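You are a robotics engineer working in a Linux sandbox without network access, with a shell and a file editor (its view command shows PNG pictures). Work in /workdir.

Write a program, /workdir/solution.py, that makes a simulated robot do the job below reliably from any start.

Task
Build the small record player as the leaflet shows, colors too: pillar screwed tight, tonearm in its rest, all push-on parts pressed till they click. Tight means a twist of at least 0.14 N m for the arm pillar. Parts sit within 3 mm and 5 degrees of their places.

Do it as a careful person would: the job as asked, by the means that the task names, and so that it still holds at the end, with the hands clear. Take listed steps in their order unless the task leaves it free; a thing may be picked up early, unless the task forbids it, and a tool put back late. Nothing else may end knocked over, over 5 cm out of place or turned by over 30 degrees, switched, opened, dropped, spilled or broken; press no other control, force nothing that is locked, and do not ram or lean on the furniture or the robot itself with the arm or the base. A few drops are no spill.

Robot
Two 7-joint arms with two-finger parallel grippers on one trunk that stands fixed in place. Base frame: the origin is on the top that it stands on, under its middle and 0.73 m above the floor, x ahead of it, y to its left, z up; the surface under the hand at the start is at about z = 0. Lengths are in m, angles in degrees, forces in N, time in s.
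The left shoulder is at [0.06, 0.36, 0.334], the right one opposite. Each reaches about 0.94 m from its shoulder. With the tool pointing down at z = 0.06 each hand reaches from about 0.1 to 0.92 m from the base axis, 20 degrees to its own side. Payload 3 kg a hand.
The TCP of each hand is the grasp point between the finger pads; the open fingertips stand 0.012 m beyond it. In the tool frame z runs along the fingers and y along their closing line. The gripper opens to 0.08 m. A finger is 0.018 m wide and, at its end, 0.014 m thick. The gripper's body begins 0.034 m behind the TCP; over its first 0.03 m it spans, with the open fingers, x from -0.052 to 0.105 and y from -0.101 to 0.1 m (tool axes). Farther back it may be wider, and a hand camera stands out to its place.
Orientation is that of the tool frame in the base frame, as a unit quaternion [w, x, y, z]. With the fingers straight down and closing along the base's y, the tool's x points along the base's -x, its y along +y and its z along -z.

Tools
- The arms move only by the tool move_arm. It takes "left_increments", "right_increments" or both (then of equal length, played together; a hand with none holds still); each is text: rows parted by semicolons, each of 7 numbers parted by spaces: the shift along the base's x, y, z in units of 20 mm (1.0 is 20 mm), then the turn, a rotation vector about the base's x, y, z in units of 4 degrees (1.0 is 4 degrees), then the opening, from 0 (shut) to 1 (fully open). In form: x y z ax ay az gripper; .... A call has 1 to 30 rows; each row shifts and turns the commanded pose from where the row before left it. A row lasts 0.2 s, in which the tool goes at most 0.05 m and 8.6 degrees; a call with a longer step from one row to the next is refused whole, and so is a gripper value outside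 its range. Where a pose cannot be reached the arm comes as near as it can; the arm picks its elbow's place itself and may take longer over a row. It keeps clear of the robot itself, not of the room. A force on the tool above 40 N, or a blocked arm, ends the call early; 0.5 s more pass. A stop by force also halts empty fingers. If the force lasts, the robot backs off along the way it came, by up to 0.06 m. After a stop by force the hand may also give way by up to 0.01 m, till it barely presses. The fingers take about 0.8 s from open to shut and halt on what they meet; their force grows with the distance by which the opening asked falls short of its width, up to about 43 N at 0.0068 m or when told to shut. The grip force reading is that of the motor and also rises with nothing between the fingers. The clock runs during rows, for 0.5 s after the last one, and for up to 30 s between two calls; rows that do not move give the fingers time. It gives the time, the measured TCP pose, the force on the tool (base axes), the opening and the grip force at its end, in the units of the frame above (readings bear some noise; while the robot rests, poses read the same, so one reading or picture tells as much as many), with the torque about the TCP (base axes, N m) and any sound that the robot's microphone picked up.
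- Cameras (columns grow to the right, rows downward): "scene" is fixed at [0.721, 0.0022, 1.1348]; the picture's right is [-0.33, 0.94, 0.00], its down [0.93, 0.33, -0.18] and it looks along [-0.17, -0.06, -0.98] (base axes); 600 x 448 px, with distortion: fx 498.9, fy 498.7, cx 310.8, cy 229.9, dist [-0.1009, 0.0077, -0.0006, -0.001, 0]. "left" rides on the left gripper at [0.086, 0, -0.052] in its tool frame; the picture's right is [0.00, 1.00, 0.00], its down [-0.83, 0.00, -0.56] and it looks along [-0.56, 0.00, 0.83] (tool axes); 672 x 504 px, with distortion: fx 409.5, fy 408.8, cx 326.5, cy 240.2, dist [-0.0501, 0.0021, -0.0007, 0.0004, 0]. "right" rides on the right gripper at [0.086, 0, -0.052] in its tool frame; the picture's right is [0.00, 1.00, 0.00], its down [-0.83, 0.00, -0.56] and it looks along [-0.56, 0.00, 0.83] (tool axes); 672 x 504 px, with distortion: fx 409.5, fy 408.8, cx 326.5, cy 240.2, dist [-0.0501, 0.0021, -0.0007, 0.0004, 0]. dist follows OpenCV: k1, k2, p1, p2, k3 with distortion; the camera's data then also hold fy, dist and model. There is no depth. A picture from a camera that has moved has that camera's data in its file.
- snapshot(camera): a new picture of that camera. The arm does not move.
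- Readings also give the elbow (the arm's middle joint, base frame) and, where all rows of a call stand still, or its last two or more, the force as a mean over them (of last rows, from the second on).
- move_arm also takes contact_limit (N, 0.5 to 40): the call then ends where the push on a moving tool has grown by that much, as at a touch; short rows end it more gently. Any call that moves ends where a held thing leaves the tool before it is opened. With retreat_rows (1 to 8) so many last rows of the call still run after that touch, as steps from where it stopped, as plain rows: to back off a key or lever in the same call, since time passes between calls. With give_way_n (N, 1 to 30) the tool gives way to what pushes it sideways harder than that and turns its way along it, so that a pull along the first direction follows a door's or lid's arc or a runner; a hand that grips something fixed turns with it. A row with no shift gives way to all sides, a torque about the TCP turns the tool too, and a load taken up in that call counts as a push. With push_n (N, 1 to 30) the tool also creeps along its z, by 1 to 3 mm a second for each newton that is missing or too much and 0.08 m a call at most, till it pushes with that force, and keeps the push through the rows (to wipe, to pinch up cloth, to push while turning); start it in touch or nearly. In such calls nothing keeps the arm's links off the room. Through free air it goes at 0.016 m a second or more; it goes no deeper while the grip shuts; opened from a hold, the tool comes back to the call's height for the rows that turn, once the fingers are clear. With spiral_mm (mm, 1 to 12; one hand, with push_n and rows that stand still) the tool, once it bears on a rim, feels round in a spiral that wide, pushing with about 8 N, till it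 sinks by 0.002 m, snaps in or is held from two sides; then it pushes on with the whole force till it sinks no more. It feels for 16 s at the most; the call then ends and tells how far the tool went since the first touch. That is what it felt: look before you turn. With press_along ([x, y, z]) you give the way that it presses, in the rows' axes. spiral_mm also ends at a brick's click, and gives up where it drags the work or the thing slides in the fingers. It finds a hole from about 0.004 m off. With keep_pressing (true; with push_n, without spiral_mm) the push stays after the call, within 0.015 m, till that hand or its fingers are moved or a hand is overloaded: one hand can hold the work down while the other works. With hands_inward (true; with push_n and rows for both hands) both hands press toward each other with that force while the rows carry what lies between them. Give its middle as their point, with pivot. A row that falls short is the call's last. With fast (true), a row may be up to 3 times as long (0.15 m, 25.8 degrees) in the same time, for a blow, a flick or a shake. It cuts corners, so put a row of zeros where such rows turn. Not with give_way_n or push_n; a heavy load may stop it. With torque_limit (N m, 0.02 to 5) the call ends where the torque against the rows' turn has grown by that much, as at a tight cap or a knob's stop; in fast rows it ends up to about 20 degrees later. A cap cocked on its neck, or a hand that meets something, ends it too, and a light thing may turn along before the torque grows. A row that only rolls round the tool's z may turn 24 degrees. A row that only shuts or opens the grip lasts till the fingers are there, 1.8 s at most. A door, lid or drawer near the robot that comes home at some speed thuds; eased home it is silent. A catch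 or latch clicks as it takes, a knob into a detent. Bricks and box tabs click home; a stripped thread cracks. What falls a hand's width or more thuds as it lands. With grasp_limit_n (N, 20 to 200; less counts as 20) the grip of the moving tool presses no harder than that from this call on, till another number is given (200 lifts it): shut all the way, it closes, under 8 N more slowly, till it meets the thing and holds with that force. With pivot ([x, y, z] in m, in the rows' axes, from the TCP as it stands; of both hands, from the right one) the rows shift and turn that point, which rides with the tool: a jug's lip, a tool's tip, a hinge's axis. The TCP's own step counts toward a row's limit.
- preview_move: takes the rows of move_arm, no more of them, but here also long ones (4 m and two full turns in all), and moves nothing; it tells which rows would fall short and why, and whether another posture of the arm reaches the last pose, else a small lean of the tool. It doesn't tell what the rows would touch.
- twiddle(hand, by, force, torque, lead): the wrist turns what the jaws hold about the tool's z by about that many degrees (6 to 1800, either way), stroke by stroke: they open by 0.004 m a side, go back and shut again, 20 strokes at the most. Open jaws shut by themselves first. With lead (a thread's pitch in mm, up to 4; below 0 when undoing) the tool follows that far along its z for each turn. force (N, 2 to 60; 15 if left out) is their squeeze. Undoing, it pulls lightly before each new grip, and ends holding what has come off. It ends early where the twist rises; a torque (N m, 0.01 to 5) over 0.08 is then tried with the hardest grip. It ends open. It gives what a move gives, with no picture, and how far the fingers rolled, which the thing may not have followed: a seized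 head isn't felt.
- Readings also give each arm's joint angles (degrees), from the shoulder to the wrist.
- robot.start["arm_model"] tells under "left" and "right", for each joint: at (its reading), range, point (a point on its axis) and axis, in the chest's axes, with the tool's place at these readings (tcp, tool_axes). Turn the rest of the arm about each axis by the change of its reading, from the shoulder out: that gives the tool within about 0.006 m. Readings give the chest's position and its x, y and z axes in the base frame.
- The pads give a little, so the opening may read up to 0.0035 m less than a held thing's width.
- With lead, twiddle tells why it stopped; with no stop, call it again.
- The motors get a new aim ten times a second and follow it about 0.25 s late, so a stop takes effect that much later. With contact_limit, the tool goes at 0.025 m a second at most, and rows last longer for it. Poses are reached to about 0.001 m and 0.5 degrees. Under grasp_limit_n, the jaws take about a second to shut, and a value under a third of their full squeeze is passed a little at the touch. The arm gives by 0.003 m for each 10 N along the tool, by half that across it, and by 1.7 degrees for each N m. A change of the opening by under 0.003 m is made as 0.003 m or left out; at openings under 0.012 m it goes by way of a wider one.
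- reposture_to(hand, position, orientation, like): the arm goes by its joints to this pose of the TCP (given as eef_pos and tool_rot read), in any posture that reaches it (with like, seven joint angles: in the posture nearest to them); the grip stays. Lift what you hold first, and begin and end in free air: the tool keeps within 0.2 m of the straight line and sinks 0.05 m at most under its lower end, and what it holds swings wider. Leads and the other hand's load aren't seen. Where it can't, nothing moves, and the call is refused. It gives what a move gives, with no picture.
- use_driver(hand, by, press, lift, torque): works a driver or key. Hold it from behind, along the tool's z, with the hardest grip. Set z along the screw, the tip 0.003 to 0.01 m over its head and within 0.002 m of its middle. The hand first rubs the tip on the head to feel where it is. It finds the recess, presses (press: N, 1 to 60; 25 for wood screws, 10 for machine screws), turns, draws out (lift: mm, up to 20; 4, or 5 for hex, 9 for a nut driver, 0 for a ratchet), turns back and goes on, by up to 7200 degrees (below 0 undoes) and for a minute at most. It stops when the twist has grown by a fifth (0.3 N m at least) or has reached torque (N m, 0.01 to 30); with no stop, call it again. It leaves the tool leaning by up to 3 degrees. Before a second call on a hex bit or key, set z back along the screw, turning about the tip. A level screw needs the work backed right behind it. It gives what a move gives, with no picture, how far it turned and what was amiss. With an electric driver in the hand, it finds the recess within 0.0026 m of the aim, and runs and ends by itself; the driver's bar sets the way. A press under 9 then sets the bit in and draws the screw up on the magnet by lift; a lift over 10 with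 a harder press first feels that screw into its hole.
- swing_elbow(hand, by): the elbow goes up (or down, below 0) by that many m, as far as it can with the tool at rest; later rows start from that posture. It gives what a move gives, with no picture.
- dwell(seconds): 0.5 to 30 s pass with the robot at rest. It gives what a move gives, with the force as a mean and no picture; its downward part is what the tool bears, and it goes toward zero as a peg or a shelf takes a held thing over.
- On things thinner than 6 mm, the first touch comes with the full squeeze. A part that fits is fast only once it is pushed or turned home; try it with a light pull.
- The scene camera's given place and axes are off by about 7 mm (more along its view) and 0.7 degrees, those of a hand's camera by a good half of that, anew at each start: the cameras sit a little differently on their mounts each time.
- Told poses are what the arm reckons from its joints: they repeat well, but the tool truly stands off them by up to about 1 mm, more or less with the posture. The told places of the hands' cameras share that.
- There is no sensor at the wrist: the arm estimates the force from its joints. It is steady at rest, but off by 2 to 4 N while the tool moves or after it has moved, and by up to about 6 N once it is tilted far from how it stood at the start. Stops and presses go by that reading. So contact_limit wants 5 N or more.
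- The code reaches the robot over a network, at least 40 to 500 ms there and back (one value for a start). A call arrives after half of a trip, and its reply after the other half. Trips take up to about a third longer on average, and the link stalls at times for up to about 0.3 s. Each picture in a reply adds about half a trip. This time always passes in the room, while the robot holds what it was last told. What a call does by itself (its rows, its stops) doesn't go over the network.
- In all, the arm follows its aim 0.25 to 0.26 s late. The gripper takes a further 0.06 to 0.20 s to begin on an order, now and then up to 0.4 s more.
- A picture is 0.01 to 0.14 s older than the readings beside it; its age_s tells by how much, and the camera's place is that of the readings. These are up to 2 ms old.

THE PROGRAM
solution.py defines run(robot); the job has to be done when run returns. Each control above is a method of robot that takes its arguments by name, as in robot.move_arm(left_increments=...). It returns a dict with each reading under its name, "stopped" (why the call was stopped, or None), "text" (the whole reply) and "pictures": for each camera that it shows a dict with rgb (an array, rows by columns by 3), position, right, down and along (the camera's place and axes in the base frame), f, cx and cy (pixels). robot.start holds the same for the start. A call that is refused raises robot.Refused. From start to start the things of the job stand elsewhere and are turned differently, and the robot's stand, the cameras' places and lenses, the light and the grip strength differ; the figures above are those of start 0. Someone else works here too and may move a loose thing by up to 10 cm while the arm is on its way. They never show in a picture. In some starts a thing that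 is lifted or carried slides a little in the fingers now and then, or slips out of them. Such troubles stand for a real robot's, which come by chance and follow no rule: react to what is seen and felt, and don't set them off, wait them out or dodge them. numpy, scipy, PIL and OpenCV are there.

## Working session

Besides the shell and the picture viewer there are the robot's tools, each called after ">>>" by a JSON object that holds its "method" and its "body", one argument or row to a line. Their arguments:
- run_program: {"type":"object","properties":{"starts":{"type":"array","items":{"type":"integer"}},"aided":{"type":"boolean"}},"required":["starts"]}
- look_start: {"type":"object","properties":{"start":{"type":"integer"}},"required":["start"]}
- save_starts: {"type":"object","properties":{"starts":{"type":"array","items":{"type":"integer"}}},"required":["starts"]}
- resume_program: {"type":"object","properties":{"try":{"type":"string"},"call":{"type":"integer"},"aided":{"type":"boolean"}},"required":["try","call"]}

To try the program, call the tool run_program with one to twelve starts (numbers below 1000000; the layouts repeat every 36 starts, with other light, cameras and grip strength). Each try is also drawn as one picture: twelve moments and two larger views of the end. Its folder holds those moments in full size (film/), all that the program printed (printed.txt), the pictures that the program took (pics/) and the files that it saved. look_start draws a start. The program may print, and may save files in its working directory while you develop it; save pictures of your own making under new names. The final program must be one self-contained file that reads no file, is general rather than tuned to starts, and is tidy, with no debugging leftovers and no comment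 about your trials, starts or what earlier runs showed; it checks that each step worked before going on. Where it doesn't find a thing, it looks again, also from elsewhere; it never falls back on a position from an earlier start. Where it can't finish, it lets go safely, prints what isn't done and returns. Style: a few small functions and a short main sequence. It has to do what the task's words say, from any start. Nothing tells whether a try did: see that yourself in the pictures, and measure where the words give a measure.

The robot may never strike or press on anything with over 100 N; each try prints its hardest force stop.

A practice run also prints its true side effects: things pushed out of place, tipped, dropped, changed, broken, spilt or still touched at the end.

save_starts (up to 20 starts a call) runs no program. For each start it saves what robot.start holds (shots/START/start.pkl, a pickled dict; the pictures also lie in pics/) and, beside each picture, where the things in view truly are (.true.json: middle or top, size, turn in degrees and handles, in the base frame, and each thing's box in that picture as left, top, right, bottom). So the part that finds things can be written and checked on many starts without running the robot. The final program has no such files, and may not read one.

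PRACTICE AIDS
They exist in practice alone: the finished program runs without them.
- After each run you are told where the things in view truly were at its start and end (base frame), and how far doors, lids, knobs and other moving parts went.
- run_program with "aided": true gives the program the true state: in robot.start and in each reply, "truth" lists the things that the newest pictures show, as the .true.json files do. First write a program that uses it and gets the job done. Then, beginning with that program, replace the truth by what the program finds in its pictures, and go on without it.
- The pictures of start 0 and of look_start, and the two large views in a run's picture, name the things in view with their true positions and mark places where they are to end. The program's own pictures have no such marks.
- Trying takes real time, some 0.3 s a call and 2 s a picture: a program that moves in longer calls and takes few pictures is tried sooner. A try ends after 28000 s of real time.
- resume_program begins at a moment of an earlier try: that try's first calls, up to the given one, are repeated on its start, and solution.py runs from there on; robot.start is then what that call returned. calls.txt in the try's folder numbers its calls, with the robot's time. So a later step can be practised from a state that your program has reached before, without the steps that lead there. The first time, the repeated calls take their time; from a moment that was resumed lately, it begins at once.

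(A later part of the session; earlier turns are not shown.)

>>> {"method": "run_program", "body": {
  "starts": [48,49,50,51,52,53,54,55,56,57,58,59],
  "aided": true
}}

```text
start 48: the program ran to its end; ended at 95 s after 60 calls; force stops 0; side effects: none; picture: runs/011_start48/film.png
truly, at the start (base frame, m): idler wheel middle [0.609, -0.36, 0.014], turned -89.0 degrees; bearing bush middle [0.56, -0.411, 0.016], turned 45.0 degrees; player platter middle [0.401, -0.33, 0.031], turned 93.0 degrees; record weight middle [0.59, -0.285, 0.018], turned 150.0 degrees; kit tonearm middle [0.447, 0.222, 0.02], turned 90.0 degrees; counterweight middle [0.592, 0.456, 0.007], turned 75.0 degrees; speaker unit middle [0.383, 0.444, 0.013], turned 7.0 degrees; motor pulley middle [0.704, -0.394, 0.016], turned -123.0 degrees; idler cap middle [0.711, 0.07, 0.014], turned 175.0 degrees; arm pillar middle [0.683, 0.193, 0.023], turned -82.0 degrees; arm rest middle [0.38, 0.412, 0.009], turned 0.0 degrees; pivot cap middle [0.694, 0.137, 0.016], turned -47.0 degrees; speaker grille middle [0.461, 0.301, 0.018], turned -124.0 degrees; ribbed knob middle [0.591, 0.22, 0.019], turned 90.0 degrees; ribbed knob middle [0.368, 0.051, 0.019], turned -173.0 degrees; player plinth middle [0.516, 0.0, 0.058], turned 90.0 degrees
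truly, at the end (base frame, m): idler wheel middle [0.609, -0.36, 0.014], turned -89.0 degrees; bearing bush middle [0.56, -0.411, 0.016], turned 45.0 degrees; player platter middle [0.401, -0.33, 0.031], turned 93.0 degrees; record weight middle [0.59, -0.285, 0.018], turned 150.0 degrees; kit tonearm middle [0.447, 0.222, 0.02], turned 90.0 degrees; counterweight middle [0.592, 0.456, 0.007], turned 75.0 degrees; speaker unit middle [0.383, 0.444, 0.013], turned 7.0 degrees; motor pulley middle [0.704, -0.394, 0.016], turned -123.0 degrees; idler cap middle [0.711, 0.07, 0.014], turned 175.0 degrees; arm pillar middle [0.683, 0.193, 0.023], turned -82.0 degrees; arm rest middle [0.38, 0.412, 0.009], turned 0.0 degrees; pivot cap middle [0.694, 0.137, 0.016], turned -47.0 degrees; speaker grille middle [0.461, 0.301, 0.018], turned -124.0 degrees; ribbed knob middle [0.591, 0.22, 0.019], turned 90.0 degrees; ribbed knob middle [0.368, 0.051, 0.019], turned -173.0 degrees; address label middle [0.41, -0.51, 0.077], turned 90.0 degrees
plinth [520.   4.] 5.252843141555786

start 49: the program ran to its end; ended at 110 s after 60 calls; force stops 0; side effects: none; picture: runs/011_start49/film.png
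truly, at the start (base frame, m): idler wheel middle [0.656, -0.303, 0.014], turned 144.0 degrees; bearing bush middle [0.645, -0.061, 0.02], turned -31.0 degrees; player platter middle [0.439, -0.297, 0.031], turned 90.0 degrees; record weight middle [0.569, -0.372, 0.018], turned 104.0 degrees; kit tonearm middle [0.398, 0.241, 0.02], turned 93.0 degrees; counterweight middle [0.52, 0.379, 0.016], turned -167.0 degrees; speaker unit middle [0.65, 0.416, 0.018], turned 61.0 degrees; idler cap middle [0.626, -0.22, 0.014], turned 128.0 degrees; arm pillar middle [0.702, 0.32, 0.023], turned 129.0 degrees; arm rest middle [0.596, 0.337, 0.017], turned 115.0 degrees; pivot cap middle [0.668, 0.221, 0.016], turned -101.0 degrees; speaker grille middle [0.325, 0.356, 0.014], turned 145.0 degrees; ribbed knob middle [0.617, 0.226, 0.019], turned 3.0 degrees; ribbed knob middle [0.719, 0.424, 0.012], turned 163.0 degrees; player plinth middle [0.516, 0.0, 0.058], turned 90.0 degrees; red shorts middle [0.346, 0.579, 0.034], its own corners (two of the hem, then the upper outer ends) [[0.392, 0.569, 0.001], [0.383, 0.698, 0.001], [0.279, 0.697, 0.005], [0.253, 0.549, 0.002]], the middle of its top edge [0.326, 0.655, 0.001], 18% lying open
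truly, at the end (base frame, m): idler wheel middle [0.656, -0.303, 0.014], turned 144.0 degrees; bearing bush middle [0.645, -0.061, 0.02], turned -31.0 degrees; player platter middle [0.439, -0.297, 0.031], turned 90.0 degrees; record weight middle [0.569, -0.372, 0.018], turned 104.0 degrees; kit tonearm middle [0.398, 0.241, 0.02], turned 93.0 degrees; counterweight middle [0.52, 0.379, 0.016], turned -167.0 degrees; speaker unit middle [0.65, 0.416, 0.018], turned 61.0 degrees; motor pulley middle [0.456, -0.411, 0.008], turned 138.0 degrees; idler cap middle [0.626, -0.22, 0.014], turned 128.0 degrees; arm pillar middle [0.702, 0.32, 0.023], turned 129.0 degrees; arm rest middle [0.596, 0.337, 0.017], turned 115.0 degrees; pivot cap middle [0.668, 0.221, 0.016], turned -101.0 degrees; speaker grille middle [0.325, 0.356, 0.014], turned 145.0 degrees; ribbed knob middle [0.617, 0.226, 0.019], turned 3.0 degrees; ribbed knob middle [0.719, 0.424, 0.012], turned 163.0 degrees; address label middle [0.41, -0.51, 0.077], turned 90.0 degrees
plinth [516.   0.] 5.578003406524658

start 50: the program ran to its end; ended at 90 s after 60 calls; force stops 0; side effects: none; picture: runs/011_start50/film.png
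truly, at the start (base frame, m): idler wheel middle [0.675, -0.066, 0.014], turned 20.0 degrees; bearing bush middle [0.593, -0.412, 0.016], turned 7.0 degrees; player platter middle [0.439, -0.297, 0.031], turned 90.0 degrees; record weight middle [0.625, -0.358, 0.018], turned -77.0 degrees; kit tonearm middle [0.425, 0.249, 0.02], turned 87.0 degrees; counterweight middle [0.505, 0.472, 0.007], turned 173.0 degrees; speaker unit middle [0.352, 0.375, 0.022], turned -153.0 degrees; motor pulley middle [0.714, -0.272, 0.016], turned -53.0 degrees; idler cap middle [0.694, 0.083, 0.014], turned 131.0 degrees; arm pillar middle [0.687, 0.012, 0.023], turned 140.0 degrees; arm rest middle [0.387, 0.284, 0.017], turned -112.0 degrees; pivot cap middle [0.657, 0.119, 0.016], turned 179.0 degrees; speaker grille middle [0.459, 0.345, 0.018], turned 132.0 degrees; ribbed knob middle [0.653, 0.165, 0.019], turned -125.0 degrees; ribbed knob middle [0.709, 0.31, 0.019], turned 151.0 degrees; pate can middle [0.655, -0.465, 0.017], turned 90.0 degrees
truly, at the end (base frame, m): idler wheel middle [0.675, -0.066, 0.014], turned 20.0 degrees; bearing bush middle [0.593, -0.412, 0.016], turned 7.0 degrees; player platter middle [0.439, -0.297, 0.031], turned 90.0 degrees; record weight middle [0.625, -0.358, 0.018], turned -77.0 degrees; kit tonearm middle [0.425, 0.249, 0.02], turned 87.0 degrees; counterweight middle [0.505, 0.472, 0.007], turned 173.0 degrees; speaker unit middle [0.352, 0.375, 0.022], turned -153.0 degrees; motor pulley middle [0.714, -0.272, 0.016], turned -53.0 degrees; idler cap middle [0.694, 0.083, 0.014], turned 131.0 degrees; arm pillar middle [0.687, 0.012, 0.023], turned 140.0 degrees; arm rest middle [0.387, 0.284, 0.017], turned -112.0 degrees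; pivot cap middle [0.657, 0.119, 0.016], turned 179.0 degrees; speaker grille middle [0.459, 0.345, 0.018], turned 132.0 degrees; ribbed knob middle [0.653, 0.165, 0.019], turned -125.0 degrees; ribbed knob middle [0.709, 0.31, 0.019], turned 151.0 degrees; address label middle [0.41, -0.51, 0.077], turned 90.0 degrees
plinth [512.   0.] 4.992101430892944

start 51: the program ran to its end; ended at 86 s after 60 calls; force stops 0; side effects: none; picture: runs/011_start51/film.png
truly, at the start (base frame, m): idler wheel middle [0.67, -0.149, 0.014], turned -113.0 degrees; bearing bush middle [0.643, 0.02, 0.02], turned -22.0 degrees; player platter middle [0.355, -0.282, 0.029], turned -100.0 degrees; record weight middle [0.559, -0.181, 0.018], turned -144.0 degrees; kit tonearm middle [0.428, 0.277, 0.02], turned -113.0 degrees; counterweight middle [0.558, 0.542, 0.007], turned 176.0 degrees; speaker unit middle [0.698, 0.381, 0.022], turned 110.0 degrees; motor pulley middle [0.677, -0.036, 0.016], turned 142.0 degrees; idler cap middle [0.615, -0.149, 0.014], turned 178.0 degrees; arm pillar middle [0.658, 0.087, 0.023], turned -157.0 degrees; arm rest middle [0.518, 0.349, 0.017], turned 113.0 degrees; pivot cap middle [0.663, 0.182, 0.016], turned -142.0 degrees; speaker grille middle [0.432, 0.431, 0.018], turned -24.0 degrees; ribbed knob middle [0.591, 0.27, 0.019], turned 90.0 degrees; ribbed knob middle [0.383, 0.193, 0.019], turned -172.0 degrees; player plinth middle [0.516, 0.05, 0.058], turned 90.0 degrees
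truly, at the end (base frame, m): idler wheel middle [0.67, -0.149, 0.014], turned -113.0 degrees; bearing bush middle [0.643, 0.02, 0.02], turned -22.0 degrees; player platter middle [0.355, -0.282, 0.029], turned -100.0 degrees; record weight middle [0.559, -0.181, 0.018], turned -144.0 degrees; kit tonearm middle [0.428, 0.277, 0.02], turned -113.0 degrees; counterweight middle [0.558, 0.542, 0.007], turned 176.0 degrees; speaker unit middle [0.698, 0.381, 0.022], turned 110.0 degrees; motor pulley middle [0.677, -0.036, 0.016], turned 142.0 degrees; idler cap middle [0.615, -0.149, 0.014], turned 178.0 degrees; arm pillar middle [0.658, 0.087, 0.023], turned -157.0 degrees; arm rest middle [0.518, 0.349, 0.017], turned 113.0 degrees; pivot cap middle [0.663, 0.182, 0.016], turned -142.0 degrees; speaker grille middle [0.432, 0.431, 0.018], turned -24.0 degrees; ribbed knob middle [0.591, 0.27, 0.019], turned 90.0 degrees; ribbed knob middle [0.383, 0.193, 0.019], turned -172.0 degrees; red shorts middle [0.346, 0.629, 0.034], its own corners (two of the hem, then the upper outer ends) [[0.392, 0.619, 0.001], [0.383, 0.748, 0.001], [0.279, 0.747, 0.005], [0.253, 0.599, 0.002]], the middle of its top edge [0.326, 0.705, 0.001], 18% lying open
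plinth [516.  48.] 5.194761276245117

start 52: the program ran to its end; ended at 83 s after 60 calls; force stops 0; side effects: none; picture: runs/011_start52/film.png
truly, at the start (base frame, m): idler wheel middle [0.693, -0.275, 0.014], turned 179.0 degrees; bearing bush middle [0.663, -0.442, 0.02], turned -98.0 degrees; player platter middle [0.436, -0.437, 0.031], turned -92.0 degrees; record weight middle [0.568, -0.377, 0.018], turned -5.0 degrees; kit tonearm middle [0.459, 0.173, 0.02], turned 82.0 degrees; counterweight middle [0.673, 0.199, 0.016], turned -51.0 degrees; speaker unit middle [0.506, 0.309, 0.019], turned 164.0 degrees; motor pulley middle [0.424, -0.297, 0.016], turned 153.0 degrees; idler cap middle [0.663, -0.496, 0.014], turned 132.0 degrees; arm pillar middle [0.698, 0.114, 0.023], turned 116.0 degrees; arm rest middle [0.562, 0.292, 0.017], turned 118.0 degrees; pivot cap middle [0.709, 0.268, 0.016], turned -149.0 degrees; speaker grille middle [0.543, 0.386, 0.009], turned -6.0 degrees; ribbed knob middle [0.572, 0.117, 0.019], turned -109.0 degrees; ribbed knob middle [0.706, -0.082, 0.019], turned 132.0 degrees; player plinth middle [0.516, -0.1, 0.058], turned 90.0 degrees
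truly, at the end (base frame, m): idler wheel middle [0.693, -0.275, 0.014], turned 179.0 degrees; bearing bush middle [0.663, -0.442, 0.02], turned -98.0 degrees; player platter middle [0.436, -0.437, 0.031], turned -92.0 degrees; record weight middle [0.568, -0.377, 0.018], turned -5.0 degrees; kit tonearm middle [0.459, 0.173, 0.02], turned 82.0 degrees; counterweight middle [0.673, 0.199, 0.016], turned -51.0 degrees; speaker unit middle [0.506, 0.309, 0.019], turned 164.0 degrees; motor pulley middle [0.424, -0.297, 0.016], turned 153.0 degrees; idler cap middle [0.663, -0.496, 0.014], turned 132.0 degrees; arm pillar middle [0.698, 0.114, 0.023], turned 116.0 degrees; arm rest middle [0.562, 0.292, 0.017], turned 118.0 degrees; pivot cap middle [0.709, 0.268, 0.016], turned -149.0 degrees; speaker grille middle [0.543, 0.386, 0.009], turned -6.0 degrees; ribbed knob middle [0.572, 0.117, 0.019], turned -109.0 degrees; ribbed knob middle [0.706, -0.082, 0.019], turned 132.0 degrees; address label middle [0.41, -0.61, 0.077], turned 90.0 degrees
plinth [ 516. -104.] 5.251055002212524

start 53: the program ran to its end; ended at 92 s after 60 calls; force stops 0; side effects: none; picture: runs/011_start53/film.png
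truly, at the start (base frame, m): idler wheel middle [0.756, -0.318, 0.014], turned -81.0 degrees; bearing bush middle [0.413, 0.068, 0.02], turned 34.0 degrees; player platter middle [0.489, -0.247, 0.031], turned 90.0 degrees; record weight middle [0.664, -0.32, 0.018], turned 65.0 degrees; kit tonearm middle [0.497, 0.272, 0.02], turned 90.0 degrees; counterweight middle [0.47, 0.444, 0.016], turned -87.0 degrees; speaker unit middle [0.538, 0.51, 0.013], turned -53.0 degrees; motor pulley middle [0.756, -0.176, 0.016], turned -72.0 degrees; idler cap middle [0.708, 0.119, 0.014], turned -65.0 degrees; arm pillar middle [0.667, 0.323, 0.023], turned -55.0 degrees; arm rest middle [0.429, 0.432, 0.017], turned -87.0 degrees; pivot cap middle [0.591, 0.323, 0.016], turned -172.0 degrees; speaker grille middle [0.716, 0.408, 0.018], turned 91.0 degrees; ribbed knob middle [0.669, 0.278, 0.019], turned 24.0 degrees; ribbed knob middle [0.454, 0.333, 0.019], turned -88.0 degrees; player plinth middle [0.566, 0.05, 0.058], turned 90.0 degrees
truly, at the end (base frame, m): idler wheel middle [0.756, -0.318, 0.014], turned -81.0 degrees; bearing bush middle [0.413, 0.068, 0.02], turned 34.0 degrees; player platter middle [0.489, -0.247, 0.031], turned 90.0 degrees; record weight middle [0.664, -0.32, 0.018], turned 65.0 degrees; kit tonearm middle [0.497, 0.272, 0.02], turned 90.0 degrees; counterweight middle [0.47, 0.444, 0.016], turned -87.0 degrees; speaker unit middle [0.538, 0.51, 0.013], turned -53.0 degrees; motor pulley middle [0.756, -0.176, 0.016], turned -72.0 degrees; idler cap middle [0.708, 0.119, 0.014], turned -65.0 degrees; arm pillar middle [0.667, 0.323, 0.023], turned -55.0 degrees; arm rest middle [0.429, 0.432, 0.017], turned -87.0 degrees; pivot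 cap middle [0.591, 0.323, 0.016], turned -172.0 degrees; speaker grille middle [0.716, 0.408, 0.018], turned 91.0 degrees; ribbed knob middle [0.669, 0.278, 0.019], turned 24.0 degrees; ribbed knob middle [0.454, 0.333, 0.019], turned -88.0 degrees; carton leaflet middle [0.241, -0.78, 0.135], turned 90.0 degrees
plinth [572.  52.] 4.849694728851318

start 54: the program ran to its end; ended at 93 s after 60 calls; force stops 0; side effects: none; picture: runs/011_start54/film.png
truly, at the start (base frame, m): idler wheel middle [0.707, -0.098, 0.014], turned -63.0 degrees; bearing bush middle [0.568, -0.24, 0.02], turned 93.0 degrees; player platter middle [0.439, -0.297, 0.031], turned 90.0 degrees; record weight middle [0.581, -0.338, 0.018], turned 23.0 degrees; kit tonearm middle [0.492, 0.271, 0.02], turned -176.0 degrees; counterweight middle [0.428, 0.409, 0.009], turned 179.0 degrees; speaker unit middle [0.652, 0.353, 0.022], turned 173.0 degrees; motor pulley middle [0.726, -0.393, 0.007], turned 4.0 degrees; idler cap middle [0.38, -0.104, 0.014], turned -26.0 degrees; arm pillar middle [0.37, 0.14, 0.023], turned -156.0 degrees; arm rest middle [0.551, 0.399, 0.017], turned 20.0 degrees; pivot cap middle [0.709, 0.38, 0.016], turned -2.0 degrees; speaker grille middle [0.334, 0.293, 0.015], turned -135.0 degrees; ribbed knob middle [0.652, 0.169, 0.019], turned -66.0 degrees; ribbed knob middle [0.693, 0.23, 0.019], turned 134.0 degrees; player plinth middle [0.516, 0.0, 0.058], turned 90.0 degrees
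truly, at the end (base frame, m): idler wheel middle [0.707, -0.098, 0.014], turned -63.0 degrees; bearing bush middle [0.568, -0.24, 0.02], turned 93.0 degrees; player platter middle [0.439, -0.297, 0.031], turned 90.0 degrees; record weight middle [0.581, -0.338, 0.018], turned 23.0 degrees; kit tonearm middle [0.492, 0.271, 0.02], turned -176.0 degrees; counterweight middle [0.428, 0.409, 0.009], turned 179.0 degrees; speaker unit middle [0.652, 0.353, 0.022], turned 173.0 degrees; motor pulley middle [0.726, -0.393, 0.007], turned 4.0 degrees; idler cap middle [0.38, -0.104, 0.014], turned -26.0 degrees; arm pillar middle [0.37, 0.14, 0.023], turned -156.0 degrees; arm rest middle [0.551, 0.399, 0.017], turned 20.0 degrees; pivot cap middle [0.709, 0.38, 0.016], turned -2.0 degrees; speaker grille middle [0.334, 0.293, 0.015], turned -135.0 degrees; ribbed knob middle [0.652, 0.169, 0.019], turned -66.0 degrees; ribbed knob middle [0.693, 0.23, 0.019], turned 134.0 degrees; address label middle [0.41, -0.51, 0.077], turned 90.0 degrees
plinth [512.   0.] 5.599229097366333

start 55: the program ran to its end; ended at 96 s after 60 calls; force stops 0; side effects: none; picture: runs/011_start55/film.png
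truly, at the start (base frame, m): idler wheel middle [0.698, -0.313, 0.014], turned -172.0 degrees; bearing bush middle [0.658, 0.018, 0.02], turned -103.0 degrees; player platter middle [0.439, -0.297, 0.031], turned 90.0 degrees; record weight middle [0.622, -0.36, 0.018], turned 33.0 degrees; kit tonearm middle [0.378, 0.063, 0.02], turned -7.0 degrees; counterweight middle [0.633, 0.358, 0.016], turned -161.0 degrees; speaker unit middle [0.419, 0.386, 0.022], turned -80.0 degrees; motor pulley middle [0.582, -0.249, 0.016], turned -168.0 degrees; idler cap middle [0.68, -0.1, 0.014], turned -149.0 degrees; arm pillar middle [0.699, 0.093, 0.023], turned 149.0 degrees; pivot cap middle [0.681, 0.286, 0.016], turned 135.0 degrees; speaker grille middle [0.521, 0.479, 0.009], turned 45.0 degrees; ribbed knob middle [0.537, 0.241, 0.019], turned -10.0 degrees; ribbed knob middle [0.713, 0.35, 0.019], turned -39.0 degrees; player plinth middle [0.516, 0.0, 0.058], turned 90.0 degrees; brown project board middle [0.531, 0.0, 0.012], turned 90.0 degrees
truly, at the end (base frame, m): idler wheel middle [0.698, -0.313, 0.014], turned -172.0 degrees; bearing bush middle [0.658, 0.018, 0.02], turned -103.0 degrees; player platter middle [0.439, -0.297, 0.031], turned 90.0 degrees; record weight middle [0.622, -0.36, 0.018], turned 33.0 degrees; kit tonearm middle [0.378, 0.063, 0.02], turned -7.0 degrees; counterweight middle [0.633, 0.358, 0.016], turned -161.0 degrees; speaker unit middle [0.419, 0.386, 0.022], turned -80.0 degrees; motor pulley middle [0.582, -0.249, 0.016], turned -168.0 degrees; idler cap middle [0.68, -0.1, 0.014], turned -149.0 degrees; arm pillar middle [0.699, 0.093, 0.023], turned 149.0 degrees; arm rest middle [0.335, 0.369, 0.013], turned 62.0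 degrees; pivot cap middle [0.681, 0.286, 0.016], turned 135.0 degrees; speaker grille middle [0.521, 0.479, 0.009], turned 45.0 degrees; ribbed knob middle [0.537, 0.241, 0.019], turned -10.0 degrees; ribbed knob middle [0.713, 0.35, 0.019], turned -39.0 degrees; address label middle [0.41, -0.51, 0.077], turned 90.0 degrees
plinth [516.   0.] 5.926834344863892

start 56: the program ran to its end; ended at 92 s after 60 calls; force stops 0; side effects: none; picture: runs/011_start56/film.png
truly, at the start (base frame, m): idler wheel middle [0.702, -0.223, 0.014], turned -163.0 degrees; bearing bush middle [0.673, -0.064, 0.02], turned 58.0 degrees; player platter middle [0.439, -0.297, 0.031], turned 90.0 degrees; record weight middle [0.571, -0.361, 0.018], turned 108.0 degrees; kit tonearm middle [0.447, 0.222, 0.02], turned 90.0 degrees; speaker unit middle [0.605, 0.349, 0.022], turned 180.0 degrees; motor pulley middle [0.627, -0.197, 0.016], turned -30.0 degrees; idler cap middle [0.629, -0.373, 0.014], turned -37.0 degrees; arm pillar middle [0.692, 0.099, 0.023], turned 27.0 degrees; arm rest middle [0.697, 0.323, 0.017], turned -90.0 degrees; pivot cap middle [0.711, 0.366, 0.016], turned -31.0 degrees; speaker grille middle [0.583, 0.464, 0.009], turned 92.0 degrees; ribbed knob middle [0.645, 0.222, 0.019], turned 169.0 degrees; ribbed knob middle [0.669, -0.013, 0.019], turned 123.0 degrees; player plinth middle [0.516, 0.0, 0.058], turned 90.0 degrees; brown project board middle [0.531, 0.0, 0.012], turned 90.0 degrees
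truly, at the end (base frame, m): idler wheel middle [0.702, -0.223, 0.014], turned -163.0 degrees; bearing bush middle [0.673, -0.064, 0.02], turned 58.0 degrees; player platter middle [0.439, -0.297, 0.031], turned 90.0 degrees; record weight middle [0.571, -0.361, 0.018], turned 108.0 degrees; kit tonearm middle [0.447, 0.222, 0.02], turned 90.0 degrees; counterweight middle [0.501, 0.368, 0.016], turned 164.0 degrees; speaker unit middle [0.605, 0.349, 0.022], turned 180.0 degrees; motor pulley middle [0.627, -0.197, 0.016], turned -30.0 degrees; idler cap middle [0.629, -0.373, 0.014], turned -37.0 degrees; arm pillar middle [0.692, 0.099, 0.023], turned 27.0 degrees; arm rest middle [0.697, 0.323, 0.017], turned -90.0 degrees; pivot cap middle [0.711, 0.366, 0.016], turned -31.0 degrees; speaker grille middle [0.583, 0.464, 0.009], turned 92.0 degrees; ribbed knob middle [0.645, 0.222, 0.019], turned 169.0 degrees; ribbed knob middle [0.669, -0.013, 0.019], turned 123.0 degrees; address label middle [0.41, -0.51, 0.077], turned 90.0 degrees
plinth [520.  -8.] 5.058098554611206

start 57: the program ran to its end; ended at 86 s after 60 calls; force stops 0; side effects: none; picture: runs/011_start57/film.png
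truly, at the start (base frame, m): idler wheel middle [0.628, -0.171, 0.014], turned 94.0 degrees; bearing bush middle [0.758, -0.1, 0.02], turned -1.0 degrees; player platter middle [0.489, -0.247, 0.031], turned 90.0 degrees; record weight middle [0.742, -0.324, 0.018], turned -30.0 degrees; kit tonearm middle [0.423, -0.026, 0.02], turned 12.0 degrees; counterweight middle [0.687, 0.43, 0.016], turned 34.0 degrees; speaker unit middle [0.406, 0.459, 0.019], turned -147.0 degrees; motor pulley middle [0.646, -0.338, 0.016], turned -166.0 degrees; idler cap middle [0.665, -0.286, 0.014], turned -145.0 degrees; arm pillar middle [0.446, 0.276, 0.023], turned -143.0 degrees; arm rest middle [0.382, 0.345, 0.012], turned 54.0 degrees; pivot cap middle [0.757, 0.238, 0.016], turned -5.0 degrees; speaker grille middle [0.544, 0.474, 0.014], turned -136.0 degrees; ribbed knob middle [0.571, 0.26, 0.019], turned -43.0 degrees; ribbed knob middle [0.746, 0.29, 0.019], turned 102.0 degrees; player plinth middle [0.566, 0.05, 0.058], turned 90.0 degrees
truly, at the end (base frame, m): idler wheel middle [0.628, -0.171, 0.014], turned 94.0 degrees; bearing bush middle [0.758, -0.1, 0.02], turned -1.0 degrees; player platter middle [0.489, -0.247, 0.031], turned 90.0 degrees; record weight middle [0.742, -0.324, 0.018], turned -30.0 degrees; kit tonearm middle [0.423, -0.026, 0.02], turned 12.0 degrees; counterweight middle [0.687, 0.43, 0.016], turned 34.0 degrees; speaker unit middle [0.406, 0.459, 0.019], turned -147.0 degrees; motor pulley middle [0.646, -0.338, 0.016], turned -166.0 degrees; idler cap middle [0.665, -0.286, 0.014], turned -145.0 degrees; arm pillar middle [0.446, 0.276, 0.023], turned -143.0 degrees; arm rest middle [0.382, 0.345, 0.012], turned 54.0 degrees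; pivot cap middle [0.757, 0.238, 0.016], turned -5.0 degrees; speaker grille middle [0.544, 0.474, 0.014], turned -136.0 degrees; ribbed knob middle [0.571, 0.26, 0.019], turned -43.0 degrees; ribbed knob middle [0.746, 0.29, 0.019], turned 102.0 degrees; carton leaflet middle [0.241, -0.78, 0.135], turned 90.0 degrees
plinth [568.  56.] 4.59565544128418

start 58: the program ran to its end; ended at 87 s after 60 calls; force stops 0; side effects: none; picture: runs/011_start58/film.png
truly, at the start (base frame, m): idler wheel middle [0.657, -0.262, 0.014], turned 116.0 degrees; bearing bush middle [0.652, -0.091, 0.02], turned 54.0 degrees; player platter middle [0.439, -0.397, 0.031], turned 90.0 degrees; record weight middle [0.688, -0.187, 0.018], turned 84.0 degrees; kit tonearm middle [0.391, 0.113, 0.02], turned 178.0 degrees; counterweight middle [0.42, 0.287, 0.016], turned -42.0 degrees; speaker unit middle [0.504, 0.222, 0.022], turned 105.0 degrees; motor pulley middle [0.64, -0.164, 0.016], turned 174.0 degrees; idler cap middle [0.644, -0.047, 0.014], turned 30.0 degrees; arm pillar middle [0.707, 0.139, 0.023], turned 17.0 degrees; arm rest middle [0.623, 0.23, 0.017], turned 164.0 degrees; pivot cap middle [0.387, -0.032, 0.016], turned 140.0 degrees; speaker grille middle [0.338, 0.293, 0.014], turned 35.0 degrees; ribbed knob middle [0.645, 0.084, 0.019], turned 65.0 degrees; ribbed knob middle [0.589, 0.146, 0.019], turned -172.0 degrees; player plinth middle [0.516, -0.1, 0.058], turned 90.0 degrees
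truly, at the end (base frame, m): idler wheel middle [0.657, -0.262, 0.014], turned 116.0 degrees; bearing bush middle [0.652, -0.091, 0.02], turned 54.0 degrees; player platter middle [0.439, -0.397, 0.031], turned 90.0 degrees; record weight middle [0.688, -0.187, 0.018], turned 84.0 degrees; kit tonearm middle [0.391, 0.113, 0.02], turned 178.0 degrees; counterweight middle [0.42, 0.287, 0.016], turned -42.0 degrees; speaker unit middle [0.504, 0.222, 0.022], turned 105.0 degrees; motor pulley middle [0.64, -0.164, 0.016], turned 174.0 degrees; idler cap middle [0.644, -0.047, 0.014], turned 30.0 degrees; arm pillar middle [0.707, 0.139, 0.023], turned 17.0 degrees; arm rest middle [0.623, 0.23, 0.017], turned 164.0 degrees; pivot cap middle [0.387, -0.032, 0.016], turned 140.0 degrees; speaker grille middle [0.338, 0.293, 0.014], turned 35.0 degrees; ribbed knob middle [0.645, 0.084, 0.019], turned 65.0 degrees; ribbed knob middle [0.589, 0.146, 0.019], turned -172.0 degrees; address label middle [0.41, -0.61, 0.077], turned 90.0 degrees
plinth [ 516. -100.] 5.051826000213623

start 59: the program ran to its end; ended at 89 s after 60 calls; force stops 0; side effects: none; picture: runs/011_start59/film.png
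truly, at the start (base frame, m): idler wheel middle [0.715, -0.054, 0.014], turned -87.0 degrees; bearing bush middle [0.621, -0.28, 0.02], turned 107.0 degrees; player platter middle [0.489, -0.197, 0.031], turned 90.0 degrees; record weight middle [0.672, -0.275, 0.018], turned -3.0 degrees; kit tonearm middle [0.497, 0.322, 0.02], turned 90.0 degrees; counterweight middle [0.598, 0.425, 0.016], turned 132.0 degrees; speaker unit middle [0.7, 0.573, 0.013], turned -87.0 degrees; motor pulley middle [0.742, -0.29, 0.016], turned -82.0 degrees; idler cap middle [0.748, -0.117, 0.014], turned -141.0 degrees; arm pillar middle [0.427, 0.18, 0.023], turned -165.0 degrees; arm rest middle [0.647, 0.417, 0.017], turned 130.0 degrees; pivot cap middle [0.673, 0.372, 0.016], turned 39.0 degrees; speaker grille middle [0.377, 0.407, 0.014], turned 137.0 degrees; ribbed knob middle [0.641, 0.32, 0.019], turned 90.0 degrees; ribbed knob middle [0.702, 0.139, 0.019], turned 24.0 degrees; player plinth middle [0.566, 0.1, 0.058], turned 90.0 degrees
truly, at the end (base frame, m): idler wheel middle [0.715, -0.054, 0.014], turned -87.0 degrees; bearing bush middle [0.621, -0.28, 0.02], turned 107.0 degrees; player platter middle [0.489, -0.197, 0.031], turned 90.0 degrees; record weight middle [0.672, -0.275, 0.018], turned -3.0 degrees; kit tonearm middle [0.497, 0.322, 0.02], turned 90.0 degrees; counterweight middle [0.598, 0.425, 0.016], turned 132.0 degrees; speaker unit middle [0.7, 0.573, 0.013], turned -87.0 degrees; motor pulley middle [0.742, -0.29, 0.016], turned -82.0 degrees; idler cap middle [0.748, -0.117, 0.014], turned -141.0 degrees; arm pillar middle [0.427, 0.18, 0.023], turned -165.0 degrees; arm rest middle [0.647, 0.417, 0.017], turned 130.0 degrees; pivot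 cap middle [0.673, 0.372, 0.016], turned 39.0 degrees; speaker grille middle [0.377, 0.407, 0.014], turned 137.0 degrees; ribbed knob middle [0.641, 0.32, 0.019], turned 90.0 degrees; ribbed knob middle [0.702, 0.139, 0.019], turned 24.0 degrees; carton leaflet middle [0.241, -0.73, 0.135], turned 90.0 degrees
plinth [564. 100.] 5.033933162689209
```

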